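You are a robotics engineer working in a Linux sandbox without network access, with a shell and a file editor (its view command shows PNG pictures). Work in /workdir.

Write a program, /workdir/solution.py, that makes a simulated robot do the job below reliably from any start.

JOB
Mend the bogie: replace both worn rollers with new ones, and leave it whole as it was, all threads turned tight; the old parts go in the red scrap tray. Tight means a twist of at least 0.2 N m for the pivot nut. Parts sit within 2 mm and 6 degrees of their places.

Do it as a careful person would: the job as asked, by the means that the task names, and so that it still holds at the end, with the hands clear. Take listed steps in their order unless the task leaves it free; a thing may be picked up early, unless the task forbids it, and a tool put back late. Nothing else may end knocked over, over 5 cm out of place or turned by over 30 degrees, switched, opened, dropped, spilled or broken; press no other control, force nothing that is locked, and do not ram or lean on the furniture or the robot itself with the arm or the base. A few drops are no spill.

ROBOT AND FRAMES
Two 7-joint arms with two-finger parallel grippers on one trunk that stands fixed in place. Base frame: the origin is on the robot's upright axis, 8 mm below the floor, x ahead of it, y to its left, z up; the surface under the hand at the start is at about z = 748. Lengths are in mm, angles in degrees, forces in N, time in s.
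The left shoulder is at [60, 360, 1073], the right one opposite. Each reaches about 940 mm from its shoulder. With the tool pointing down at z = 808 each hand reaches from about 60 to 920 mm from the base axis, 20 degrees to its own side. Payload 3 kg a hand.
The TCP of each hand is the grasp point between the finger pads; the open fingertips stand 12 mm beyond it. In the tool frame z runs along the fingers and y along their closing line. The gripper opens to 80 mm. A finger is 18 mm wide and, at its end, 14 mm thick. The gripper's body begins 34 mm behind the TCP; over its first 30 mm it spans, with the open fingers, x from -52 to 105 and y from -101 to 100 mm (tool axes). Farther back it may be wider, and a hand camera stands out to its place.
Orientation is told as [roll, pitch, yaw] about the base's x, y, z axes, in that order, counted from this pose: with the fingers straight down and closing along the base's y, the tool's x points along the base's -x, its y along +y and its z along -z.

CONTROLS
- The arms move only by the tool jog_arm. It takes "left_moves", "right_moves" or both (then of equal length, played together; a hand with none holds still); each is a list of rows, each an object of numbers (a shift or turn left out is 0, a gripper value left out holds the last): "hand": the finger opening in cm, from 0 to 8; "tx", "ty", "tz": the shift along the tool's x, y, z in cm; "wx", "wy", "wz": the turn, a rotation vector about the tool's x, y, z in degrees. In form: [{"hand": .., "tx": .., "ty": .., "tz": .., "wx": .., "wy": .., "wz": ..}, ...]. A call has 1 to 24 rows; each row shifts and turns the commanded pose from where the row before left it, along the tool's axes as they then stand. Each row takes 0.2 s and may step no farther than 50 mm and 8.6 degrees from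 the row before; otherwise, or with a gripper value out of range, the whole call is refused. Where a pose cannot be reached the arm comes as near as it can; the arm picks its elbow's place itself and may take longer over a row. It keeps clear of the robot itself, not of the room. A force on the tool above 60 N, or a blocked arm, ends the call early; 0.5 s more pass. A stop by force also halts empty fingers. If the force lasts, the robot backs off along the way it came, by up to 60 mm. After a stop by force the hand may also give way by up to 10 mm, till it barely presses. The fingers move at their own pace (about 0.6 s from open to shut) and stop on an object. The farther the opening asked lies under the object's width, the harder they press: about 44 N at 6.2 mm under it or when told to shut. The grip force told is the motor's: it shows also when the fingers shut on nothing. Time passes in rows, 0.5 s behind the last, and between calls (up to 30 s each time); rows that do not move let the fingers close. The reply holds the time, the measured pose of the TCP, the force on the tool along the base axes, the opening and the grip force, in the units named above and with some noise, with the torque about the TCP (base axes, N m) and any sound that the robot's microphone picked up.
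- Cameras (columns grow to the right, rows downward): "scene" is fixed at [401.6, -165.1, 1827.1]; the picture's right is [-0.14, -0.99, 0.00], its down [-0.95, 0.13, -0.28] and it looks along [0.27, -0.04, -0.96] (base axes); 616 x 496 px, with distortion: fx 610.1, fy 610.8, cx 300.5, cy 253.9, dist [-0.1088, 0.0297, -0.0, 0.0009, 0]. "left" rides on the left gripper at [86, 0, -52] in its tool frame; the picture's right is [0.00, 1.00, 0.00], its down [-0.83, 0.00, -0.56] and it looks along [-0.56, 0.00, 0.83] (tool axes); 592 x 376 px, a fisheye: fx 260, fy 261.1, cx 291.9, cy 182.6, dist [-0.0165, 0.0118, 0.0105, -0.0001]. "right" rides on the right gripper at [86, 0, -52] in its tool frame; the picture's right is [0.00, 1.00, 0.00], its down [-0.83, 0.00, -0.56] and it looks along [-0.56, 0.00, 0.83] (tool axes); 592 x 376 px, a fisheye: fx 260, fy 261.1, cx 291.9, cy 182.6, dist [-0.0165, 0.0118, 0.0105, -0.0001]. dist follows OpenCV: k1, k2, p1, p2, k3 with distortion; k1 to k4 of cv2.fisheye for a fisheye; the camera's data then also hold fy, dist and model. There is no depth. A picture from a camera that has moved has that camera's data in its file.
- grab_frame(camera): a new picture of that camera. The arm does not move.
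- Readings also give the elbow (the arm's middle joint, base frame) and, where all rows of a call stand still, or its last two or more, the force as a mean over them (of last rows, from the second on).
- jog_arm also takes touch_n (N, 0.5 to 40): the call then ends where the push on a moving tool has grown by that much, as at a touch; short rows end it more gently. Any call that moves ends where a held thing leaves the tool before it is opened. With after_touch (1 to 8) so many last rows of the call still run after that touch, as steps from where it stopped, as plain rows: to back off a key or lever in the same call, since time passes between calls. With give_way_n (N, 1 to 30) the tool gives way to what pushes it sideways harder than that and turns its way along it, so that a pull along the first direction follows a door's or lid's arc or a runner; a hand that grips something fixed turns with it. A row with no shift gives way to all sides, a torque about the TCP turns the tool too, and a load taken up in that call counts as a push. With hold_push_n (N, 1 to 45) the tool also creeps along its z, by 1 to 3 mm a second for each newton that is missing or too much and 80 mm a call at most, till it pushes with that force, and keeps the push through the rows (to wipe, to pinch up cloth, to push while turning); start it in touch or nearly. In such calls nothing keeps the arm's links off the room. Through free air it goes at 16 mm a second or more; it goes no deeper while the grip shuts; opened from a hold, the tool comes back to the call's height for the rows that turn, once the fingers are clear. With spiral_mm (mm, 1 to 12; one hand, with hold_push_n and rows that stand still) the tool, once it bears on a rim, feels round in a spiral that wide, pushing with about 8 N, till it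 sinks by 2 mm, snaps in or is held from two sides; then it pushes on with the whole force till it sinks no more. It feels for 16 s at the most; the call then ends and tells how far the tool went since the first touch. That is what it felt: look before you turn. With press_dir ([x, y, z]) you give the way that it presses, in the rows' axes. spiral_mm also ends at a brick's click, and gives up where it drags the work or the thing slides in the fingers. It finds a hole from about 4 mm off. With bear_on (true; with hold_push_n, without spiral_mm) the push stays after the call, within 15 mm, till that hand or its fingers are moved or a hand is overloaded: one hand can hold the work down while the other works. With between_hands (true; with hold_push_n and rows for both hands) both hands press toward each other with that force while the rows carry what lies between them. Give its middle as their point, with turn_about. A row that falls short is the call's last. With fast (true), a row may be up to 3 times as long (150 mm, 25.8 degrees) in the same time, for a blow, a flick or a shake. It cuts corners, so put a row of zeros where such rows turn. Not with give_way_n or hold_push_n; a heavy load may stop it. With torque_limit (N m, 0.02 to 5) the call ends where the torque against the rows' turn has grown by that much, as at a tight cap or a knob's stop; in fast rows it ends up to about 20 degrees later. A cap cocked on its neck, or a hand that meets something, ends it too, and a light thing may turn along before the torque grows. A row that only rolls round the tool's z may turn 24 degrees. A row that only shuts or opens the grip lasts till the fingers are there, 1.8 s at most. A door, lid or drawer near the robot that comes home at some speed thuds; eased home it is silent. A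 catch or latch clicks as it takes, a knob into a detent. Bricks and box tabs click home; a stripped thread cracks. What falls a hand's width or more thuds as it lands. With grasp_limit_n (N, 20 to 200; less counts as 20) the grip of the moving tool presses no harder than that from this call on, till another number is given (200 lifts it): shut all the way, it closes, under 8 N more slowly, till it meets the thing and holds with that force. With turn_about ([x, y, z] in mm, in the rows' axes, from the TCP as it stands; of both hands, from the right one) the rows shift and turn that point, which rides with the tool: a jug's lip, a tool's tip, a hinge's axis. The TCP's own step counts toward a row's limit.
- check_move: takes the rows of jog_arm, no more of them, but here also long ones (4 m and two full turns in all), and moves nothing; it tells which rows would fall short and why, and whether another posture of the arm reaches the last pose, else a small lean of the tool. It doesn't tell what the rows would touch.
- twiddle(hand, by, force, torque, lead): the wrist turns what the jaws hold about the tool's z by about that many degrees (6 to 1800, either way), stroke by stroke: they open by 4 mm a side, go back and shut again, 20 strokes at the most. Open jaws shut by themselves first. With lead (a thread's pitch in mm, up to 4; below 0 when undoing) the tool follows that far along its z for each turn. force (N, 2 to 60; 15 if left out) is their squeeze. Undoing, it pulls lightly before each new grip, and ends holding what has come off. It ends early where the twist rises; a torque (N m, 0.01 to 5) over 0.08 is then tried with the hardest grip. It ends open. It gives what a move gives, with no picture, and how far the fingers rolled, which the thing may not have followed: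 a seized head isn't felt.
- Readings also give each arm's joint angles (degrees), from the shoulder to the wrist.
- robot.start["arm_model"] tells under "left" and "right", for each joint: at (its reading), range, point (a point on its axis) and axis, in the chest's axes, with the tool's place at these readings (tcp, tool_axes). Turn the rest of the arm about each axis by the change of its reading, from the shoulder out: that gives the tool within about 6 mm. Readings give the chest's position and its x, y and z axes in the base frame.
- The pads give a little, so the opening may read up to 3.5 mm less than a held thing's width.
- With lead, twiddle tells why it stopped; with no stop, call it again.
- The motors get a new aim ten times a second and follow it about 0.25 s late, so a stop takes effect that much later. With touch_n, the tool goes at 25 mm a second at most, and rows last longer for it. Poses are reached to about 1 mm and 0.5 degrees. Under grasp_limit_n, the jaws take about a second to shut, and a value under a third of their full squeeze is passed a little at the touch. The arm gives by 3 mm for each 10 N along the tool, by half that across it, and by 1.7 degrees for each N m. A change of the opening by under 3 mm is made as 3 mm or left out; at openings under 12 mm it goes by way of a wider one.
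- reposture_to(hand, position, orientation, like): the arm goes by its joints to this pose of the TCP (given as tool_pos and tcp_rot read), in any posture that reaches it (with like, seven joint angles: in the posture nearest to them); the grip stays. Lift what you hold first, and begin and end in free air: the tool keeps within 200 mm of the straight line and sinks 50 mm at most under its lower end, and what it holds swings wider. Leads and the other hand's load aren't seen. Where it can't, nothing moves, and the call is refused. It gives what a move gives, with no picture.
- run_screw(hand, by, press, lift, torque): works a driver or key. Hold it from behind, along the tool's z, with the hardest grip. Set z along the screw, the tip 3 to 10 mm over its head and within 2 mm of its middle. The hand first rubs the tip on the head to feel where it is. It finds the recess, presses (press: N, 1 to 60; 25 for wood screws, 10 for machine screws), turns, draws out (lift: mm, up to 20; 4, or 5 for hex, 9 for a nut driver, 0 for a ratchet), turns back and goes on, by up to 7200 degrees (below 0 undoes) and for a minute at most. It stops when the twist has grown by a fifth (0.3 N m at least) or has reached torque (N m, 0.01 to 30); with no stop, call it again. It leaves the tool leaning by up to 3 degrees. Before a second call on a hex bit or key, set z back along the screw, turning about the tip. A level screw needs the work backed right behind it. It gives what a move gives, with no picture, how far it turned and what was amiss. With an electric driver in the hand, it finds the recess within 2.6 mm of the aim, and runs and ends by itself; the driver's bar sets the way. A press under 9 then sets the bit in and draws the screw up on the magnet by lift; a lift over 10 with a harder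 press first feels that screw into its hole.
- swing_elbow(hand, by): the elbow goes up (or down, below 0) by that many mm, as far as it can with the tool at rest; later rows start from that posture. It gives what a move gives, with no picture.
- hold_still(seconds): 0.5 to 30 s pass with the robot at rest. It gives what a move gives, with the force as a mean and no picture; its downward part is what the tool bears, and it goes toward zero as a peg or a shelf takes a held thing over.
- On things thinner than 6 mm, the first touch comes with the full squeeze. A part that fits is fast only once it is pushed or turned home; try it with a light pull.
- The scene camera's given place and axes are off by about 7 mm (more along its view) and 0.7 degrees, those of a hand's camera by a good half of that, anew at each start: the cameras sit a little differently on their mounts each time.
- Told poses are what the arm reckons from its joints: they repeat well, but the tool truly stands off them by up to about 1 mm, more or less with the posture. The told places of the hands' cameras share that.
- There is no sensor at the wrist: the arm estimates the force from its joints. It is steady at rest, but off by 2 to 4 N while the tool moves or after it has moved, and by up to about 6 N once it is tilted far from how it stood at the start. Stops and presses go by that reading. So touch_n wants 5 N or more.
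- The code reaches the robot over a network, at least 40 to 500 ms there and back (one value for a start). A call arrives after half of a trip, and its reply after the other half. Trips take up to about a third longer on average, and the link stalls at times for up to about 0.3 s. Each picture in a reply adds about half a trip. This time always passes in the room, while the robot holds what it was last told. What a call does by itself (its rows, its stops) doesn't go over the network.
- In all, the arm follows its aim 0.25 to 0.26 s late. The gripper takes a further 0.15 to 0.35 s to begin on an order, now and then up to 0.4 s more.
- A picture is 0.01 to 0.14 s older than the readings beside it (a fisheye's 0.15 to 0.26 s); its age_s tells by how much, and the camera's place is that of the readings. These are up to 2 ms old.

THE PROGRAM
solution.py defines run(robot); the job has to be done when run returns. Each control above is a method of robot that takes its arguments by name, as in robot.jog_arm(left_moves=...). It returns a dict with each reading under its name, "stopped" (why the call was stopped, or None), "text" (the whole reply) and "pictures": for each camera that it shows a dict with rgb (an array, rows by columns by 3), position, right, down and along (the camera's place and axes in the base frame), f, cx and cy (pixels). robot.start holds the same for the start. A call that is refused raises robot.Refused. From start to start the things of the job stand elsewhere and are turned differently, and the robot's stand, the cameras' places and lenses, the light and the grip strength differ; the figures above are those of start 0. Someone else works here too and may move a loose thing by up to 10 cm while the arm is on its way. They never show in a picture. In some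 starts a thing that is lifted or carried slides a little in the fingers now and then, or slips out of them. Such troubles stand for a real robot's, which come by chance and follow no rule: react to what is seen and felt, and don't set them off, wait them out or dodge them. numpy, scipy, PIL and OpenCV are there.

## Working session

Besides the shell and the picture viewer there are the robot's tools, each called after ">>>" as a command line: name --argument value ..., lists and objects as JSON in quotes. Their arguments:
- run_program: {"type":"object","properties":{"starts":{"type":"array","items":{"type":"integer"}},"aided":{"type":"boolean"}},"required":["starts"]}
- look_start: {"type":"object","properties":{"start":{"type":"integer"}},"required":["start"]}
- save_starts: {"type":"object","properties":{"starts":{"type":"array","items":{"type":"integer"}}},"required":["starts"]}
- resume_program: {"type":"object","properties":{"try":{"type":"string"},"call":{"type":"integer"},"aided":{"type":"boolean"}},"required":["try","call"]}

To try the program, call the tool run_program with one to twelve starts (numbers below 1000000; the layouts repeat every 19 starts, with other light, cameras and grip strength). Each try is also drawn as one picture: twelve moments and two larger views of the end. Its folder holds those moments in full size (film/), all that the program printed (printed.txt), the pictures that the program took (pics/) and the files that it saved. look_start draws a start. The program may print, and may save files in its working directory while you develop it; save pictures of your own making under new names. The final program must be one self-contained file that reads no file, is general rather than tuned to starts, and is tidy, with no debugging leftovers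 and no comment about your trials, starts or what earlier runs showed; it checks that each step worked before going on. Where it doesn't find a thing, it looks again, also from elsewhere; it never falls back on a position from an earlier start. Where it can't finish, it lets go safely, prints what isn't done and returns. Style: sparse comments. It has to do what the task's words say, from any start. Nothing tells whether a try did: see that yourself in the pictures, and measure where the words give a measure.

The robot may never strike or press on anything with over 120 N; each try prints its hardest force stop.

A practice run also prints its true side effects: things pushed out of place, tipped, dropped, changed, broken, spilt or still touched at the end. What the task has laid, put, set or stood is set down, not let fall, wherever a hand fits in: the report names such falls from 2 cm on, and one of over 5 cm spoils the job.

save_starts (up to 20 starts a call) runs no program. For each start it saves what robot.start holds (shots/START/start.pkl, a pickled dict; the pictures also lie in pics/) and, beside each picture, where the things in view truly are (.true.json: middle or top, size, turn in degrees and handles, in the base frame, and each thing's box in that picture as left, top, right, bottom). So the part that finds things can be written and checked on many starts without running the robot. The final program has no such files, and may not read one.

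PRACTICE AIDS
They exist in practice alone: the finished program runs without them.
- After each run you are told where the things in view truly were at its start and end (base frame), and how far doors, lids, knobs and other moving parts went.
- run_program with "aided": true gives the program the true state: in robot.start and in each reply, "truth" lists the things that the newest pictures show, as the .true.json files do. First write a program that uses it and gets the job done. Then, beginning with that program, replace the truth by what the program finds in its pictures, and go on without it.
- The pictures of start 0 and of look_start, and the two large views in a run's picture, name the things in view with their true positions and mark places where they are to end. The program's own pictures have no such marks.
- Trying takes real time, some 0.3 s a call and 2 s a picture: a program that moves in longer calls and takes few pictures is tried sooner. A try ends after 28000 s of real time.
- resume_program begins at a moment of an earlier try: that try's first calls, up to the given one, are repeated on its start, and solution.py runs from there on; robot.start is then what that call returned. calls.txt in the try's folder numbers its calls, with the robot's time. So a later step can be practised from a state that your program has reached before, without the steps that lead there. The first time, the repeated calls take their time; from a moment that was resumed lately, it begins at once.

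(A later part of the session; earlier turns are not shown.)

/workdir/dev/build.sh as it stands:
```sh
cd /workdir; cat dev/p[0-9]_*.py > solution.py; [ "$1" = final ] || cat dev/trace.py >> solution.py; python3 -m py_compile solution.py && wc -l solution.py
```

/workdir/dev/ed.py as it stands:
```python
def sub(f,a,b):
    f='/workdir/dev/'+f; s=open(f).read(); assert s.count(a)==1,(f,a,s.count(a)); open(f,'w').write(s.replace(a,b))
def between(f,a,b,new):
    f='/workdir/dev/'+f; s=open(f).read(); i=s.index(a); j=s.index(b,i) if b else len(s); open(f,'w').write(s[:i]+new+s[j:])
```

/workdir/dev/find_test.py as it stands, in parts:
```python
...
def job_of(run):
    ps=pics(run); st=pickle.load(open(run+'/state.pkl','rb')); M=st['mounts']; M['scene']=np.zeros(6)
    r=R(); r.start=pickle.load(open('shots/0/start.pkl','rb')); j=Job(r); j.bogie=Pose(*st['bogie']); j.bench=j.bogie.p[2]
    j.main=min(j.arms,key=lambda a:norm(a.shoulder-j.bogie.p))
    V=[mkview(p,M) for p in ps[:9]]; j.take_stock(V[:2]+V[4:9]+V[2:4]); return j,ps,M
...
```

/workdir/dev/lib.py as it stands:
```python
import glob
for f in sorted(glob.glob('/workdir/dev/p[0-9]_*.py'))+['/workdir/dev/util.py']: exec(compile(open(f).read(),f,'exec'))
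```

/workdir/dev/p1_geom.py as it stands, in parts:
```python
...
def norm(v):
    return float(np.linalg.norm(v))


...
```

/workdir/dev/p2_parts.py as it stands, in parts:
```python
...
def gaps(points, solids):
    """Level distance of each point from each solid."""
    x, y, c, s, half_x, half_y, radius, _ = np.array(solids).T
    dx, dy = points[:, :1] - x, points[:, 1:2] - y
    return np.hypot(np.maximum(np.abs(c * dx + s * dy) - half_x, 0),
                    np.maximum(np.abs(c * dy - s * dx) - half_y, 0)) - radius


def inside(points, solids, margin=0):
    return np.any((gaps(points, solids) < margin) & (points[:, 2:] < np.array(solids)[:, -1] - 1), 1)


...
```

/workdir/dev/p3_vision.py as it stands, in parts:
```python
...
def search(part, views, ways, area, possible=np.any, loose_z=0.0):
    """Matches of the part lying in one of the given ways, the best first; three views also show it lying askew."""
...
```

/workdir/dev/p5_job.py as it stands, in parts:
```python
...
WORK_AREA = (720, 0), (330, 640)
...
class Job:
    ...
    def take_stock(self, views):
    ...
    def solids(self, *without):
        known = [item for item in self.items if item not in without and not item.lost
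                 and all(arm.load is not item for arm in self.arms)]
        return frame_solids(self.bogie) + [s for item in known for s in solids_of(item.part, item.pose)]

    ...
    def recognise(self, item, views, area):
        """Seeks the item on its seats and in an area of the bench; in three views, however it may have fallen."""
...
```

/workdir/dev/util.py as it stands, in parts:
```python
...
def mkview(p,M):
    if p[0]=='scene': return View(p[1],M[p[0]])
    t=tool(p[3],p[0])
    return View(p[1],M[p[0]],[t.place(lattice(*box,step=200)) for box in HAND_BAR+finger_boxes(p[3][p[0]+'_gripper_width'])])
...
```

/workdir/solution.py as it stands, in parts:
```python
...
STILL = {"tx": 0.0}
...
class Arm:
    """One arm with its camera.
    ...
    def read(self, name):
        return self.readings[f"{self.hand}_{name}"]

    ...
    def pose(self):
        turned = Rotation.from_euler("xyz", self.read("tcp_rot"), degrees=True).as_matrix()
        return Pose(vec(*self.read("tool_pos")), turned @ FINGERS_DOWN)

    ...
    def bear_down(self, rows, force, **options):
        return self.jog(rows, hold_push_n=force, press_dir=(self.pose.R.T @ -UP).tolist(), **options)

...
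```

```bash
cd /workdir; cat > dev/t.py <<'E'
import sys; sys.path.insert(0,'dev')
from find_test import *
import resource,tracemalloc
j,ps,M=job_of('runs/023_start28')
V=[mkview(p,M) for p in ps[:2]]
print('rss',resource.getrusage(0).ru_maxrss/1e3)
tracemalloc.start()
for it in (j.nut,j.plate,j.new[0]):
    tracemalloc.reset_peak(); t=time.time(); it.seats=[]; it.lost=True; print(j.recognise(it,V,WORK_AREA),time.time()-t,tracemalloc.get_traced_memory()[1]/1e6)
V=[mkview(p,M) for p in ps[2:5]]
for it in (j.nut,j.plate,j.new[0]):
    tracemalloc.reset_peak(); t=time.time(); print(j.recognise(it,V,(j.bogie.p[:2],(250,250))),time.time()-t,tracemalloc.get_traced_memory()[1]/1e6)
tracemalloc.reset_peak(); t=time.time();V=[mkview(p,M) for p in ps[:9]]; j.take_stock(V[:2]+V[4:9]+V[2:4]); print(time.time()-t,tracemalloc.get_traced_memory()[1]/1e6)
E
python3 dev/t.py
```

```text
rss 451.464
True 3.7114222049713135 1518.302734
False 1.426640272140503 465.662344
True 1.0457813739776611 259.274775
False 10.26863408088684 418.228596
True 3.7892799377441406 148.151092
True 3.668733596801758 93.494527
2.961515188217163 315.429649
```

```bash
cd /workdir; mkdir -p dev/bak3; cp dev/p[1-5]_*.py dev/bak3/; python3 - <<'E'
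import sys; sys.path.insert(0,'dev')
from ed import *
sub('p2_parts.py','''    return np.any((gaps(points, solids) < margin) & (points[:, 2:] < np.array(solids)[:, -1] - 1), 1)
''','''    solids = np.array(solids)
    return np.concatenate([np.any((gaps(batch, solids) < margin) & (batch[:, 2:] < solids[:, -1] - 1), 1)
                           for batch in np.array_split(points, 1 + len(points) // 2000)])
''')
E
python3 dev/t.py; cat runs/023_start13/printed.txt; grep -n "DROP\|TROUBLE" runs/023_start13/trace.txt; cat dev/tr.sh
```

```text
rss 233.872
True 2.793734312057495 148.668092
False 1.1873762607574463 50.615322
True 0.8535642623901367 34.374349
False 10.61650824546814 51.935838
True 3.8213682174682617 31.681686
True 3.690763235092163 30.500445
2.5885815620422363 96.391459
t413 TROUBLE put the new roller did not come to rest where it should
t423 TROUBLE put the new roller did not come to rest where it should
t435 TROUBLE put the new roller did not come to rest where it should
t445 TROUBLE put the new roller did not come to rest where it should
Stopped because the new roller slipped out. Not done: fit the new rollers and the side plate; fit the nut and turn it tight; check the scrap tray.
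61:## DROP pivot nut [-39 102 147]
63:!! TROUBLE in put : the pivot nut slipped out
175:## DROP new roller [24 100 120]
177:!! TROUBLE in put : the new roller slipped out
219:!! TROUBLE in put : the new roller did not come to rest where it should
233:!! TROUBLE in put : the new roller did not come to rest where it should
247:!! TROUBLE in put : the new roller did not come to rest where it should
261:!! TROUBLE in put : the new roller did not come to rest where it should
265:## DROP new roller [-21 178 148]
267:!! TROUBLE in recover : the new roller slipped out
# usage: tr.sh run from to
grep -v "pic#[0-9]* [a-z]* $" /workdir/runs/$1/trace.txt | sed -E 's/ q\[[^]]*\]//; s/ +jog_arm//; s/ dy0.0//; s/seated=False //' | sed -n "$2,$3p" | cut -c1-${4:-170}
```

```bash
cd /workdir; sed -n 175,262p runs/023_start13/trace.txt | grep -v "pic#[0-9]* [a-z]* $" | sed -E 's/ q\[[^]]*\]//; s/ +jog_arm//; s/ dy0.0//' | cut -c1-190
```

```text
## DROP new roller [24 100 120]
128 t365 r [670.8 -82.8 878.5] [-0.2 30.1 53.7] w0.0 F[0 1 0]  
!! TROUBLE in put : the new roller slipped out
>> recover 
129 t366 l [481.7 400.7 1082.3] [0.0 0.1 -0.2] w79.9 F[-1 1 -0]  
130 t367 r [670.8 -82.8 878.5] [-0.2 30.1 53.7] w49.6 F[0 1 0]  
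131 t369 r [671.5 -83.1 934.8] [-0.1 30.0 53.7] w49.6 F[0 1 -1]  
>> find new roller
132 t372 r [679.6 -118.7 944.2] [-0.1 -9.8 104.3] w79.5 F[-1 -1 2]  
133   pic#26 right side plate [625 45 740] y-124 t0; new roller [657 -26 764] y-156 t90
134 t376 r [637.5 -98.4 945.4] [0.2 -10.1 24.4] w79.5 F[0 -1 1]  
136 t379 r [649.4 -52.3 944.2] [-0.3 -9.9 -55.5] w79.5 F[-0 0 1]  
-- sits_at new roller False [761.7 -166.2 802.3] y83.2 l0.0 ag0.01 co-0.01 ERR [104.7 -140.2 38.3] tilt90
-- sits_at new roller False [773.2 -70.9 802.6] y83.2 l0.0 ag0.00 co0.00 ERR [116.2 -44.9 38.6] tilt90
-- recognise new roller True seated=False [656.8 -24.6 763.6] y-156.1 l90.0 ag0.94 co0.85 ERR [-0.2 1.4 -0.4] tilt90
>> pick new roller
-- best_grip right [650.8 -10.8 765.6] yaw -66 tilt 35
138 t386 r [602.9 97.4 934.3] [0.0 -35.2 -66.1] w79.5 F[-1 -0 1]  
-- follow new roller True [656.7 -26.5 763.6] y-155.3 l90.0 ag0.86 co0.79 ERR [-0.3 -0.5 -0.4] tilt90
140 t388 r [650.9 -13.3 934.4] [0.4 -34.9 -65.3] w79.5 F[1 0 2]  
141 t389 r [649.3 -12.2 820.5] [-0.2 -35.1 -65.2] w79.5 F[-2 -1 2]  
-- follow new roller True [657.4 -25.0 763.6] y-154.3 l90.0 ag0.86 co0.66 ERR [0.4 1.0 -0.4] tilt90
143 t391 r [651.0 -11.9 807.4] [-0.2 -35.1 -64.5] w79.5 F[0 0 2]  
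144 t394 r [651.0 -11.4 766.2] [0.1 -34.7 -64.1] w79.5 F[-3 -1 2] {'touch_n': 7} 
145 t396 r [651.2 -11.3 766.0] [0.1 -34.7 -64.2] w58.1 F[-0 -1 3]  
146 t398 r [651.0 -11.6 785.4] [0.0 -34.5 -64.2] w57.0 F[-1 -1 -6]  
147 t399 r [650.6 -11.7 850.1] [0.1 -34.5 -64.1] w57.0 F[-2 1 -5]  
>> put 
148 t400 r [651.2 -11.4 871.6] [0.1 -34.5 -64.1] w57.0 F[-1 -1 -5]  
149 t406 r [596.3 -101.4 873.2] [-0.1 42.9 67.7] w57.0 F[-1 -1 -5]  
150 t407 r [587.1 -116.2 872.9] [0.1 55.4 89.8] w57.0 F[-0 -3 -6]  
151   pic#31 right new roller [587 -125 859] y31 t25
-- check_grip held [-11.2 0.1 7.4] [-93.9 93.9 -49.0] | [587.0 -115.9 859.4] y-0.2 l0.2 ag0.38 co0.62 ERR [-0.0 9.1 0.4] tilt25
152 t409 r [587.0 -119.0 802.4] [0.2 55.4 90.2] w57.0 F[0 0 -6]  
153   pic#32 right new roller [587 -128 789] y32 t25
-- check_grip held [-11.9 0.2 6.4] [-93.9 93.9 -49.0] | [586.7 -117.6 789.0] y0.1 l0.1 ag0.38 co0.58 ERR [-0.3 10.4 -0.0] tilt25
154 t411 r [588.0 -119.7 801.9] [0.2 55.4 90.2] w57.0 F[0 -1 -4]  
155 t413 r [587.9 -119.7 787.0] [0.2 55.3 90.2] w57.0 F[1 -0 -1] {'touch_n': 7} STOP r 6: touch
156   pic#33 right new roller [588 -129 773] y32 t25
-- check_grip held [-12.5 0.2 6.6] [-93.9 93.9 -49.0] | [587.7 -118.0 773.0] y0.1 l0.1 ag0.45 co0.56 ERR [-0.3 11.0 -0.0] tilt25
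!! TROUBLE in put : the new roller did not come to rest where it should
>> recover 
157 t414 l [481.8 400.7 1082.3] [0.0 0.1 -0.2] w79.9 F[-2 -1 -0]  
158 t417 r [588.1 -120.0 934.7] [0.3 55.4 90.3] w57.0 F[2 -2 -6]  
>> put 
159 t418 r [587.9 -200.7 862.5] [0.1 55.2 89.7] w57.0 F[0 -2 -5]  
160   pic#34 right new roller [588 -210 849] y31 t25
-- check_grip held [-12.6 0.3 7.3] [-93.9 93.9 -49.0] | [587.6 -199.5 848.0] y-0.3 l0.2 ag0.39 co0.55 ERR [-0.4 10.5 -1.0] tilt25
161 t420 r [587.5 -199.2 802.6] [0.5 55.3 90.4] w57.0 F[-1 -1 -6]  
162   pic#35 right new roller [588 -208 789] y32 t25
-- check_grip held [-12.5 0.2 7.0] [-93.9 93.9 -49.0] | [587.2 -197.9 788.3] y0.1 l0.1 ag0.41 co0.53 ERR [-0.8 10.1 -0.7] tilt25
163 t423 r [587.5 -199.5 787.0] [0.5 55.3 90.3] w57.0 F[-1 -4 -2] {'touch_n': 7} STOP r 6: touch
164   pic#36 right new roller [587 -208 773] y32 t25
-- check_grip held [-12.9 0.3 6.8] [-93.9 93.9 -49.0] | [587.1 -197.7 772.6] y-0.0 l0.1 ag0.47 co0.55 ERR [0.1 10.3 -0.4] tilt25
!! TROUBLE in put : the new roller did not come to rest where it should
>> recover 
165 t424 l [481.8 400.7 1082.3] [0.0 0.1 -0.2] w79.9 F[-1 -1 0]  
166 t426 r [587.0 -199.9 935.1] [0.5 55.3 90.3] w57.0 F[-1 -1 -5]  
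>> put 
167 t431 r [586.1 -198.0 862.3] [0.2 55.1 -30.0] w57.0 F[1 -1 -7]  
168   pic#37 right new roller [579 -194 849] y-88 t24
-- check_grip held [-12.7 0.4 8.0] [-93.9 93.9 -49.0] | [586.9 -198.0 847.3] y-120.1 l0.2 ag0.41 co0.56 ERR [7.9 -4.0 -1.7] tilt24
169 t433 r [586.4 -198.1 803.7] [0.8 55.5 -29.5] w57.0 F[2 -1 -7]  
170   pic#38 right new roller [580 -194 790] y-88 t25
-- check_grip held [-12.9 0.5 7.0] [-93.9 93.9 -49.0] | [588.0 -198.3 789.1] y-120.1 l0.3 ag0.39 co0.57 ERR [8.0 -4.3 -0.9] tilt25
171 t435 r [586.5 -197.7 787.0] [0.8 55.4 -29.5] w57.0 F[0 1 -5] {'touch_n': 7} STOP r 7: touch
172   pic#39 right new roller [579 -194 773] y-88 t25
-- check_grip held [-12.8 0.4 8.1] [-93.9 93.9 -49.0] | [587.2 -197.6 771.9] y-120.1 l0.3 ag0.45 co0.61 ERR [8.2 -3.6 -1.1] tilt25
!! TROUBLE in put : the new roller did not come to rest where it should
>> recover 
173 t437 l [481.8 400.7 1082.3] [0.0 0.1 -0.2] w79.9 F[-1 0 -1]  
174 t439 r [586.7 -198.1 934.5] [0.8 55.4 -29.5] w57.0 F[-1 1 -8]  
>> put 
175 t441 r [586.1 -118.5 864.1] [-0.1 55.2 -30.1] w57.0 F[0 0 -6]  
176   pic#40 right new roller [579 -114 850] y-88 t24
-- check_grip held [-12.7 0.3 7.7] [-93.9 93.9 -49.0] | [587.0 -118.7 849.3] y-119.9 l0.3 ag0.36 co0.56 ERR [8.0 -4.7 -0.7] tilt24
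177 t443 r [586.5 -118.8 802.8] [-0.1 55.2 -30.1] w57.0 F[0 -1 -6]  
178   pic#41 right new roller [579 -115 789] y-88 t24
-- check_grip held [-12.6 0.3 7.6] [-93.9 93.9 -49.0] | [587.4 -119.0 788.1] y-119.9 l0.3 ag0.38 co0.60 ERR [8.4 -4.0 -0.9] tilt24
179 t445 r [586.8 -118.3 787.0] [-0.1 55.2 -30.1] w57.0 F[-0 2 -6] {'touch_n': 7} STOP r 7: touch
180   pic#42 right new roller [580 -114 773] y-88 t24
-- check_grip held [-13.0 0.5 7.9] [-93.9 93.9 -49.0] | [587.8 -118.3 771.8] y-119.9 l0.3 ag0.41 co0.58 ERR [7.8 -4.3 -1.2] tilt24
!! TROUBLE in put : the new roller did not come to rest where it should
>> recover 
```

```bash
cd /workdir; for r in runs/023_*; do echo "== $r: $(grep -c DROP $r/trace.txt) drops"; cat $r/printed.txt | cut -c1-200; done
```

```text
== runs/023_start13: 3 drops
t413 TROUBLE put the new roller did not come to rest where it should
t423 TROUBLE put the new roller did not come to rest where it should
t435 TROUBLE put the new roller did not come to rest where it should
t445 TROUBLE put the new roller did not come to rest where it should
Stopped because the new roller slipped out. Not done: fit the new rollers and the side plate; fit the nut and turn it tight; check the scrap tray.
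== runs/023_start14: 1 drops
ON THE FLOOR
== runs/023_start16: 3 drops
t483 TROUBLE follow the new roller is no longer where it was
t637 TROUBLE follow the pivot nut is no longer where it was
The bogie is mended.
== runs/023_start17: 1 drops
ON THE FLOOR
== runs/023_start18: 3 drops
t513 TROUBLE put the new roller did not come to rest where it should
ON THE FLOOR
== runs/023_start19: 3 drops
ON THE FLOOR
== runs/023_start22: 1 drops
t293 TROUBLE drag no hand can get at the pivot nut
t320 TROUBLE drag no hand can get at the pivot nut
t347 TROUBLE drag no hand can get at the pivot nut
t374 TROUBLE drag no hand can get at the pivot nut
ON THE FLOOR
== runs/023_start24: 3 drops
t561 TROUBLE comb_bench the new roller cannot be found
t617 TROUBLE comb_bench the new roller cannot be found
t666 TROUBLE comb_bench the new roller cannot be found
t726 TROUBLE comb_bench the new roller cannot be found
t782 TROUBLE comb_bench the new roller cannot be found
t785 TROUBLE transfer the new roller could not be brought to its place (the new roller cannot be found; the new roller slipped out)
Stopped because the new roller could not be brought to its place (the new roller cannot be found; the new roller slipped out). Not done: fit the new rollers and the side plate; fit the nut and turn it
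== runs/023_start26: 3 drops
t520 TROUBLE follow the new roller is no longer where it was
The bogie is mended.
== runs/023_start28: 2 drops
t449 TROUBLE drag no hand can get at the new roller
t468 TROUBLE drag no hand can get at the new roller
t487 TROUBLE drag no hand can get at the new roller
t506 TROUBLE drag no hand can get at the new roller
t525 TROUBLE drag no hand can get at the new roller
t531 TROUBLE transfer the new roller could not be brought to its place (no hand can get at the new roller; the new roller slipped ou
Stopped because the new roller could not be brought to its place (no hand can get at the new roller; the new roller slipped out). Not done: fit the new rollers and the side plate; fit the nut and turn
== runs/023_start29: 4 drops
The bogie is mended.
== runs/023_start30: 1 drops
```

```bash
cd /workdir; cat dev/drops.py; python3 dev/drops.py 023 2>&1 | cut -c1-200; python3 dev/drops.py 020 2>&1 | cut -c1-200
```

```text
import sys,re,glob,pickle,numpy as np
for f in sorted(sum([glob.glob('runs/%s*/trace.txt'%a) for a in sys.argv[1:]],[])):
    b=pickle.load(open(f[:-9]+'state.pkl','rb'))['bogie']; out=[]; cur=None; forced=False
    for l in open(f):
        if l.startswith('## DROP'): forced=l[8:12]+l[l.index('['):].strip()
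        elif 'TROUBLE' in l and l.strip().endswith('slipped out'): cur=forced or 'REAL '+l.split(' the ')[-1][:4]; forced=False
        elif l.startswith('>> drag'): out.append('drag')
        elif cur and l.startswith('-- recognise') and ' True ' in l:
            p=np.array([float(x) for x in re.search(r'\[(.*?)\]',l).group(1).split()]); q=(p-b[0])@b[1]
            out.append('%s>%s'%(cur,'seat' if 'seated=True' in l else '[%.0f %.0f %.0f]l%.0f'%(*q,float(re.search(r' l([\d.]+)',l).group(1))))); cur=None
    print(f[9:-10],'; '.join(out),cur or '')
start13 pivo[-39 102 147]>[-43 76 7]l0; new [24 100 120]>[80 121 29]l90 new [-21 178 148]
start14  pivo[-32 28 148]
start16 pivo[-39 111 147]>[-36 108 7]l0; new [-47 100 115]>[-29 112 30]l0; new [-29 112 114]>[-30 109 30]l0 
start17  new [-48 24 163]
start18 side[-0 -1 130]>seat; new [-47 50 164]>[-25 264 30]l0 new [47 1 163]
start19 pivo[-79 151 71]>[-70 175 7]l0; worn[-258 -13 162]>[-228 -36 30]l0; REAL worn>seat; REAL worn>seat worn[-29 100 142]
start22 pivo[-19 33 148]>[-0 37 37]l90; drag; drag; drag; drag 
start24 REAL pivo>[37 -39 32]l0; new [266 -68 164]>[271 -67 30]l0 new [-48 1 163]
start26 pivo[-4 47 148]>[-23 184 7]l0; side[114 48 145]>[140 61 5]l0; side[141 62 77]>[140 60 5]l0 
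start28 pivo[-23 27 148]>[-54 247 7]l0; REAL side>[-77 94 11]l7; worn[-273 10 78]>[-274 10 36]l1; REAL new >[73 -90 29]l90; drag; drag; drag; drag; drag 
start29 pivo[-47 37 148]>[89 137 12]l90; pivo[89 142 85]>[118 176 7]l0; new [49 25 164]>[322 80 29]l4; pivo[-198 159 80]>[-199 159 8]l0 
start30  pivo[-45 52 148]
start1 side[-111 149 144]>[-97 86 5]l0; new [166 97 182]>[166 97 30]l0; drag; pivo[-8 142 148]>[5 155 7]l0 
start10 new [93 42 181]>[-520 -138 29]l90 
start11 new [187 10 182]>[209 13 30]l0; side[-69 44 145]>[-58 174 5]l0 side[-8 19 144]
start12 worn[-49 -0 153]>seat; worn[-49 1 134]>seat; worn[48 1 182]>seat; worn[48 -1 172]>seat 
start2 new [120 -9 181]>[124 -7 30]l0 
start3 REAL worn>[-162 196 30]l0; REAL worn>[-123 189 29]l90; new [275 81 155]>[268 43 30]l0; new [268 42 155]>[267 43 30]l0; new [-47 0 181]>[75 112 29]l90; new [-60 144 186]>[-33 106 30]l0 
start4 REAL side>[-178 161 5]l0; side[-179 162 145]>[-175 156 5]l0; side[0 -1 145]>seat 
start5 side[-248 168 42]>[-249 170 5]l0 
start6 worn[48 -0 173]>seat; pivo[50 156 29]>[46 160 7]l0 
start7 pivo[-14 133 148]>[-96 77 7]l0; new [63 -9 182]>[181 -91 30]l0 
start8 side[213 169 145]>[191 152 5]l0 
start9 pivo[-91 102 148]>[-87 101 7]l0; side[-180 179 114]>[-180 180 5]l0 
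```

```bash
cd /workdir; ls runs | cut -c1-3 | uniq -c | tr '\n' ' '; python3 dev/drops.py 012 013 014 015 016 017 018 019 021 2>&1 | grep REAL | cut -c1-260; cat dev/slides.py; cat dev/ctx.sh
```

```text
      1 002       1 003       1 004       1 005       1 006       1 007       1 008       8 009       1 010       2 011       6 012       1 013      12 014       1 015      12 016      12 017      12 018       1 019      12 020      12 021       1 022      12 023 start3 REAL pivo>seat 
start10 REAL side>[97 345 5]l0 
start11 REAL pivo>[-132 150 8]l0 
start19 REAL worn>[-280 -1 34]l0; REAL side>[182 164 5]l0; REAL side>[114 104 5]l0 
start21 REAL side>[-260 172 5]l0 
start4 REAL worn>[-241 30 34]l0; REAL worn>seat REAL worn
start19 REAL side>[198 121 5]l0 
start23 REAL new >[166 160 29]l90 
start25 REAL side>[-48 91 5]l0; REAL new >[223 2 30]l0 
start27 REAL new >[-39 149 29]l90 
start4 REAL side>[-176 160 5]l0 
start23 worn[-48 0 107]>seat; REAL worn>[-204 -3 33]l5; new [84 43 183]>[290 54 30]l0; new [92 22 182]>[107 23 30]l0; new [81 21 181]>[197 90 29]l90 
start27 side[42 35 144]>[3 111 5]l0; worn[-48 -0 154]>seat; worn[-80 -2 182]>[-293 -49 29]l90; new [103 -9 182]>[112 -10 30]l0; drag; REAL side>[92 95 5]l0 
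import sys,re,glob
for f in sorted(sum([glob.glob('runs/%s*/trace.txt'%a) for a in sys.argv[1:]],[])):
    last=None; t=''
    for l in open(f):
        m=re.search(r' t(\d+) ',l)
        if m and l[0].isdigit() and 'pic#' not in l: t=m.group(1)
        if l.startswith('>> pick'): last=None; nm=l[8:].strip()
        if l.startswith('-- check_grip'):
            h=[float(x) for x in re.search(r'held \[(.*?)\]',l).group(1).split()]
            exp={'pivot nut':8,'side plate':8}.get(nm,17)
            if (last and max(abs(a-b) for a,b in zip(h,last))>2) or (not last and abs(h[2]-exp)>3): print(f[5:-10],'t'+t,nm,'SLIDE',last,l[14:].strip()[:150])
            last=h
        if 'False' in l and l.startswith('-- follow') or 'TROUBLE' in l and 'come off' not in l and 'no hand' not in l: print(f[5:-10],'t'+t,l.strip()[:150])
#!/bin/sh
# usage: ctx.sh run before after
grep -B$2 -A$3 TROUBLE runs/$1/trace.txt | sed -E 's/ q\[[^]]*\]//; s/jog_arm/j/' | cut -c1-${4:-190}
```

View /workdir/runs/023_start28/film.png

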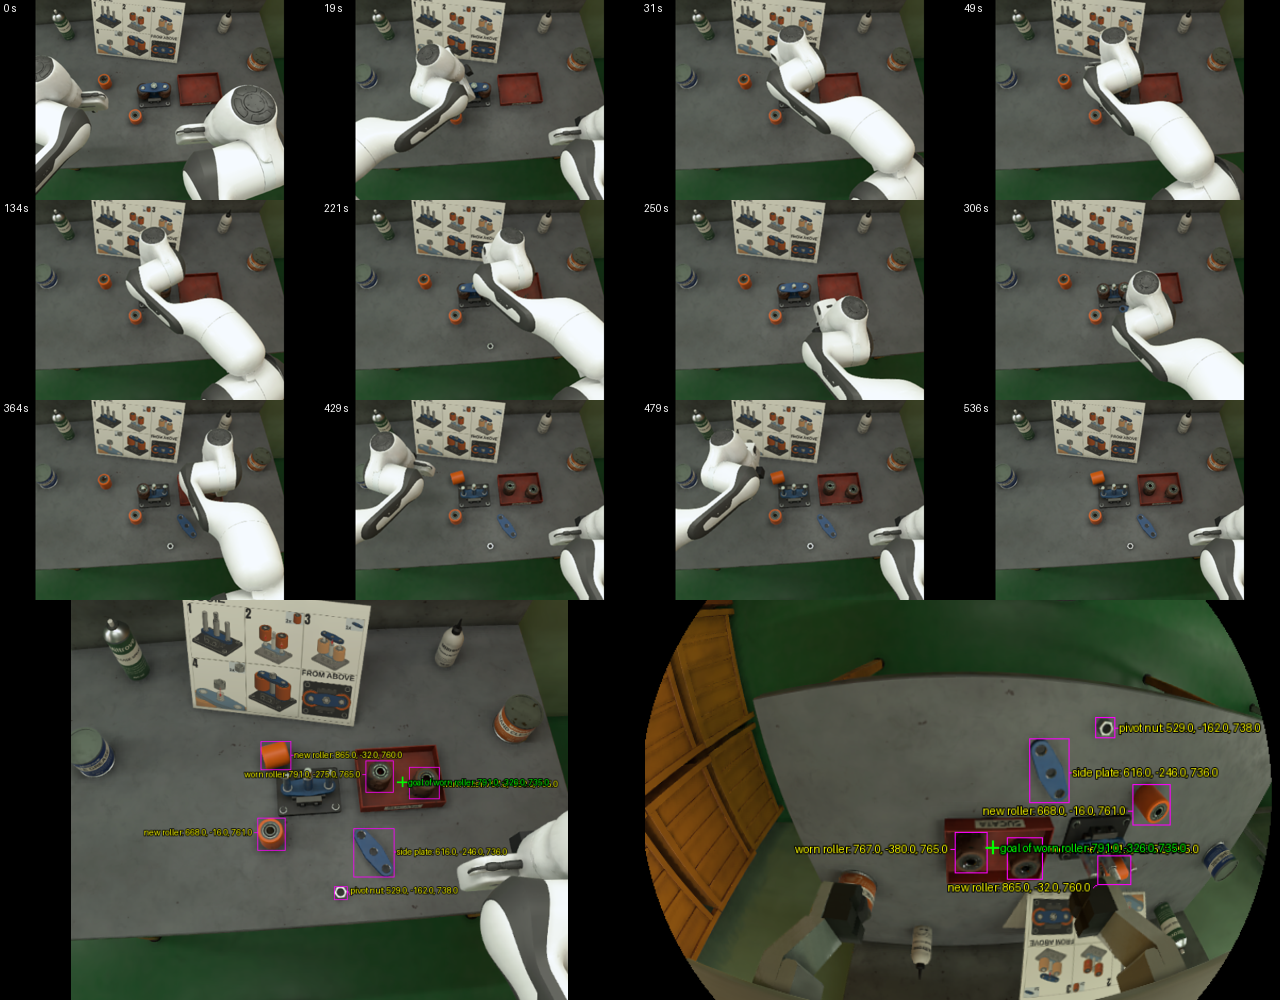

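```bash
cd /workdir; grep -n "new roller slipped" runs/023_start28/trace.txt | head -2; awk 'NR>=190 && NR<=240' runs/023_start28/trace.txt | grep -v "pic#[0-9]* [a-z]* $" | sed -E 's/ q\[[^]]*\]//; s/ +jog_arm//; s/ dy0.0//' | cut -c1-190
```

```text
230:!! TROUBLE in pick : the new roller slipped out
339:!! TROUBLE in transfer : the new roller could not be brought to its place (no hand can get at the new roller; the new roller slipped out)
136 t377 r [775.4 -56.7 816.7] [0.0 0.1 75.5] w79.9 F[1 0 0] {'touch_n': 7} 
137 t379 r [775.5 -56.8 816.7] [0.0 0.1 75.5] w57.4 F[1 0 0]  
138 t382 r [775.1 -56.4 898.7] [0.0 0.1 75.5] w57.4 F[0 1 -3]  
>> put 
139 t383 r [774.9 -56.7 911.4] [0.0 0.1 75.5] w57.4 F[0 1 -4]  
140 t384 r [676.0 -57.3 911.9] [-0.2 -0.1 65.5] w57.4 F[1 1 -3]  
141 t386 r [676.0 -235.5 862.6] [0.1 0.2 55.4] w57.4 F[-0 0 -2]  
142 t388 r [790.9 -272.5 863.1] [-0.3 -0.1 45.9] w57.4 F[0 -0 -2]  
143   pic#31 right worn roller [790 -274 845] y-120 t0
-- check_grip held [1.3 0.2 17.6] [23.3 178.4 0.0] | [789.9 -273.3 845.5] y60.8 l0.4 ag0.92 co0.65 ERR [-0.1 0.7 0.5] tilt0
-- follow scrap tray True [790.6 -326.5 748.7] y90.5 l0.0 ag1.00 co0.92 ERR [-0.4 -0.5 -0.3] dy0.5 tilt0
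144 t390 r [791.9 -273.7 826.3] [0.1 0.2 45.9] w57.4 F[-0 1 -2]  
145   pic#32 right worn roller [791 -275 808] y-120 t0
-- check_grip held [1.5 0.2 17.1] [23.3 178.4 0.0] | [790.7 -274.6 809.2] y60.8 l0.1 ag0.96 co0.60 ERR [-0.3 0.4 1.2] tilt0
146 t394 r [791.8 -273.6 782.9] [0.1 0.2 45.9] w57.4 F[0 1 -2] {'touch_n': 7} STOP r 14: touch
147 t395 r [791.9 -273.5 783.0] [0.1 0.2 45.4] w79.9 F[0 1 -0]  
148 t396 r [791.8 -273.5 807.3] [0.1 0.2 45.4] w79.9 F[1 0 -2]  
149 t397 r [791.7 -273.6 847.4] [0.1 0.2 45.4] w79.9 F[2 0 -1]  
150   pic#33 right worn roller [791 -275 765] y-120 t0
-- follow worn roller True [791.5 -274.4 764.7] y60.6 l0.0 ag0.91 co0.66 ERR [0.5 0.6 -0.3] tilt0
>> transfer new roller
>> pick new roller
-- best_grip left [853.0 126.5 778.7] yaw -15 tilt 25
151 t399 r [791.5 -273.9 930.8] [0.1 0.2 45.4] w79.9 F[-1 1 -0]  
152 t402 r [479.8 -401.1 1079.3] [0.0 0.1 0.1] w79.9 F[0 -1 0]  
153 t405 l [784.5 145.3 930.2] [0.1 -24.9 -14.8] w79.9 F[0 -1 1]  
154   pic#34 left axle grease tin [900 424 772] y-69 t0; release spray can [1160 334 832] y-72 t0
-- follow new roller True [854.2 126.0 760.7] y0.0 l0.0 ag1.00 co0.84 ERR [1.2 0.0 -0.3] tilt0
155 t406 l [854.0 125.9 931.0] [0.1 -24.9 -15.2] w79.9 F[2 1 0]  
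156 t408 l [854.7 125.5 834.1] [-0.3 -25.4 -15.1] w79.9 F[1 -1 1]  
-- follow new roller True [854.5 125.7 760.7] y0.0 l0.0 ag0.83 co0.73 ERR [1.5 -0.3 -0.3] tilt0
158 t409 l [854.7 126.0 820.7] [0.2 -24.8 -14.7] w79.9 F[0 -1 1]  
159 t412 l [854.9 125.6 778.7] [-0.4 -24.9 -15.0] w79.9 F[2 -0 -0] {'touch_n': 7} 
-- follow new roller True [854.1 125.3 760.7] y0.0 l0.0 ag0.81 co0.98 ERR [1.1 -0.7 -0.3] tilt0
161 t414 l [854.9 125.5 778.8] [-0.4 -24.9 -15.0] w57.2 F[2 -1 -0]  
162 t415 l [854.8 125.5 798.3] [-0.4 -24.9 -15.0] w57.2 F[2 -1 -2]  
163 t417 l [854.8 125.7 862.5] [-0.4 -24.9 -15.0] w47.3 F[2 -2 -0]  STOP r 4: the held thing left the tool
164   hold_still t418 r [479.8 -401.1 1079.3] [0.0 0.1 0.1] w79.9 F[1 1 -0] {'seconds': 1} 
!! TROUBLE in pick : the new roller slipped out
>> recover 
165 t420 l [854.7 125.6 862.7] [-0.4 -24.9 -14.9] w50.2 F[2 -2 -0]  
166 t421 l [854.6 126.2 930.4] [-0.4 -24.9 -14.9] w50.2 F[3 -0 0]  
167 t422 r [479.8 -401.1 1079.3] [0.0 0.1 0.1] w79.9 F[1 1 -1]  
>> find new roller
168 t425 l [815.9 172.5 941.0] [0.2 -9.9 -96.8] w79.9 F[2 1 -0]  
169   pic#37 left new roller [865 -32 760] y-167 t90
170 t429 l [818.4 136.2 941.0] [-0.4 -10.0 -16.2] w79.9 F[1 -0 1]  
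172 t432 l [795.6 106.4 939.9] [0.2 -10.3 63.5] w79.9 F[2 -0 1]  
```

```bash
cd /workdir; python3 - <<'E'
import glob,re,numpy as np,collections
D=collections.defaultdict(list)
for f in sorted(glob.glob('runs/02*/trace.txt')+glob.glob('runs/018*/trace.txt')):
    for l in open(f):
        if l.startswith('>> pick'): nm=l[8:].strip()
        if l.startswith('-- check_grip'):
            ag=float(re.search(r'ag([\d.]+)',l).group(1)); e=re.search(r'ERR \[(.*?)\]',l)
            D[nm].append((ag,np.linalg.norm([float(x) for x in e.group(1).split()]) if e else -1,f[5:-10]))
for k,v in D.items():
    a=np.array([x[:2] for x in v]); print(k,len(v),np.percentile(a[:,0],[0,2,10,50,90]).round(2),np.percentile(a[:,1],[50,90,98,100]).round(1)); print('  ',[(x[0],round(float(x[1]),1),x[2]) for x in sorted(v) if x[2]!='023_start13'][:10])
E
cat dev/inhand.py | head -40; sh dev/ctx.sh 023_start18 12 3 | grep -B14 -A3 "did not come"
```

```text
pivot nut 121 [0.56 0.62 0.72 0.85 0.94] [1.  2.  2.5 2.5]
   [(0.56, 0.5, '018_start24'), (0.57, 0.4, '020_start2'), (0.61, 1.0, '021_start21'), (0.63, 1.3, '020_start5'), (0.65, 1.3, '020_start12'), (0.66, 1.2, '018_start24'), (0.68, 1.0, '018_start26'), (0.69, 0.5, '018_start24'), (0.71, 0.6, '020_start5'), (0.71, 0.7, '018_start24')]
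side plate 116 [0.39 0.43 0.54 0.88 0.94] [1.2 2.  3.  3.2]
   [(0.39, 1.8, '018_start30'), (0.41, 1.2, '018_start30'), (0.43, 0.2, '018_start24'), (0.44, 1.0, '018_start24'), (0.46, 1.0, '021_start14'), (0.46, 1.9, '018_start28'), (0.47, 0.4, '021_start14'), (0.51, 1.5, '018_start28'), (0.52, 0.6, '023_start29'), (0.53, 0.8, '023_start16')]
worn roller 152 [0.63 0.69 0.76 0.91 0.99] [1.2 2.2 2.6 2.8]
   [(0.63, 0.9, '021_start14'), (0.65, 1.0, '021_start14'), (0.68, 2.5, '020_start6'), (0.69, -1.0, '023_start26'), (0.7, 2.3, '020_start6'), (0.71, -1.0, '020_start7'), (0.71, 2.3, '020_start6'), (0.72, -1.0, '021_start25'), (0.72, -1.0, '021_start25'), (0.72, 1.2, '018_start22')]
new roller 130 [0.36 0.38 0.63 0.89 0.99] [ 1.6  4.1 10.3 11. ]
   [(0.39, 1.8, '018_start27'), (0.65, 2.3, '023_start29'), (0.66, 1.1, '018_start28'), (0.67, 0.8, '018_start28'), (0.69, 0.9, '018_start19'), (0.69, 2.1, '023_start18'), (0.7, 0.8, '018_start19'), (0.7, 2.1, '023_start29'), (0.7, 3.6, '020_start11'), (0.71, -1.0, '020_start7')]
from lib import *
def dataset(pats):
    D=[]
    for run in sorted(sum([glob.glob('runs/%s*'%p) for p in pats],[])):
        L=pickle.load(open(run+'/log.pkl','rb')); M=pickle.load(open(run+'/state.pkl','rb'))['mounts']; last=None; at={}; k=-1
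        for n,a,o in L:
            if n=='grab_frame':
                k+=1; h=a['camera']
                if h in at and last[h+'_gripper_force']>15:
                    tl=tool(last,h); c=[t for t in o['truth'] if 'centre' in t and norm(tl.p-t['centre'])<45]
                    if not c: continue
                    t=min(c,key=lambda t:norm(tl.p-t['centre'])); part={p.name:p for p in (NEW,WORN,PLATE,NUT)}[t['name']]
                    R=tl.R@at[h].R.T; R=R@spin(t['yaw']-bearing(R[:,0]))
                    if abs(lean(R)-t['tilt'])>1.5: continue
                    D.append((run[5:]+'#%d'%k,part,mkview((h,o['pictures'][h],None,last),M),tl,Pose(np.array(t['centre']),R)))
            elif 'left_tool_pos' in o:
                last=o
                for h in('left','right'):
                    if a.get(h+'_moves',[{}])[0].get('hand')==0: at[h]=tool(o,h)
    return D
155   j t424 r [717.7 -261.3 921.1] [-0.5 -31.9 47.7] w49.6 F[-0 3 1]  
--
184   pic#39 right new roller [767 -266 903] y-106 t180
-- check_grip held [3.9 0.0 20.4] [167.5 -45.0 -26.1] | [768.4 -264.3 901.2] y-95.8 l0.4 ag0.82 co0.87 ERR [1.4 1.7 -1.8] dy0.0 tilt180
185   j t488 r [765.9 -268.5 924.1] [0.0 -17.5 53.7] w57.9 F[-0 3 -5]  
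186   pic#40 right new roller [766 -268 905] y-107 t180
-- check_grip held [3.5 0.0 19.9] [167.5 -45.0 -26.1] | [767.4 -266.3 904.1] y-96.2 l0.2 ag0.79 co0.87 ERR [1.4 1.7 -0.9] dy0.0 tilt180
187   j t492 r [766.8 -267.6 866.8] [-0.1 -17.9 53.7] w57.9 F[4 4 -3] {'touch_n': 7} STOP r 16: touch
188   j t494 r [766.9 -267.7 849.4] [-0.2 -17.6 54.3] w57.9 F[3 5 -3] {'hold_push_n': 14} 
189   pic#41 right new roller [767 -267 830] y-106 t180
-- check_grip held [2.8 0.1 22.6] [167.5 -45.0 -26.1] | [769.4 -264.3 827.0] y-95.7 l0.2 ag0.95 co0.95 ERR [2.4 2.7 -3.0] dy0.0 tilt180
190   j t513 r [767.0 -267.7 827.1] [0.0 -17.8 53.1] w57.9 F[10 16 6] {'hold_push_n': 12, 'spiral_mm': 2} 
191   pic#42 right new roller [767 -267 808] y-107 t180
-- check_grip held [3.3 0.1 21.8] [167.5 -45.0 -26.1] | [769.0 -264.8 805.3] y-96.8 l0.1 ag0.96 co0.95 ERR [2.0 2.2 -2.7] dy0.0 tilt180
!! TROUBLE in put : the new roller did not come to rest where it should
>> recover 
192   j t515 l [479.0 399.4 1080.2] [0.1 0.1 -0.1] w80.0 F[0 -1 -0]  
193   j t517 r [764.3 -275.4 936.0] [0.1 -17.8 54.1] w57.9 F[-0 3 -2]  
```

```bash
cd /workdir; sed -n 185,191p runs/023_start18/calls.txt; sh dev/build.sh final; cat >> solution.py <<'E'
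def run(robot):
    r=dict(robot.start); r.setdefault('chest position',[0,0,1073]); a=Arm(robot,'right',r)
    def show(s): print(s,a.pose.p,a.read('tcp_rot'),a.read('force'),a.read('ft_torque'),a.opening,r['t'])
    show('start')
    for k in range(3):
        try: print(a.bear_down([STILL]*6,14,give_way_n=3))
        except Trouble as e: print(e); break
        show('give')
E
```

```text
185 487.6 s jog_arm
186 487.9 s grab_frame
187 492.2 s jog_arm
188 494.1 s jog_arm
189 494.4 s grab_frame
190 513.3 s jog_arm
191 513.6 s grab_frame
1439 solution.py
```

>>> resume_program --try "023_start18" --call 187 --aided true

```text
start 18: the program ran to its end; ended at 498 s after 3 calls; force stops 0; side effects: lr new is still touched; picture: runs/024_start18/film.png
truly, at the start (base frame, mm): side plate middle [772.0, -219.0, 844.0], turned -95.0 degrees; new roller middle [770.0, -64.0, 770.0], turned -120.0 degrees; new roller middle [836.0, 40.0, 770.0], turned 162.0 degrees; pivot nut middle [772.0, -219.0, 858.0], turned 138.0 degrees; worn roller middle [776.0, -171.0, 808.0], turned -95.0 degrees; worn roller middle [767.0, -267.0, 808.0], turned -95.0 degrees; red scrap tray top [767.0, -439.0, 744.0], turned -95.0 degrees
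truly, at the end (base frame, mm): side plate middle [612.0, -118.0, 745.0], turned -149.0 degrees; new roller middle [770.0, -64.0, 770.0], turned -120.0 degrees; new roller middle [768.0, -267.0, 808.0], turned -106.0 degrees; pivot nut middle [623.0, -254.0, 748.0], turned 149.0 degrees; worn roller middle [773.0, -387.0, 774.0], turned -126.0 degrees; worn roller middle [759.0, -492.0, 774.0], turned 70.0 degrees; red scrap tray top [767.0, -439.0, 744.0], turned -95.0 degrees; red steel tray middle [767.0, -439.0, 758.0], turned -95.0 degrees; wheel leaflet middle [1028.0, -240.0, 873.0], turned -93.0 degrees
start [ 766.9 -268.   867. ] [-0.1, -17.9, 53.7] [4.4, 4.2, -3.3] [-0.23, 0.18, -0.07] 57.9 492.2
None
give [ 766.9 -267.7  848.5] [-0.3, -17.7, 54.3] [4.0, 3.5, -4.0] [-0.26, -0.06, 0.09] 57.9 494.1
None
give [ 766.8 -267.4  827.2] [-0.1, -17.6, 54.2] [2.1, 4.3, -1.8] [-0.11, -0.05, 0.1] 57.9 496.1
None
give [ 767.2 -267.4  827.1] [0.0, -17.6, 54.2] [-3.4, 2.4, 9.9] [-0.11, 0.14, 0.15] 57.9 498.0
```

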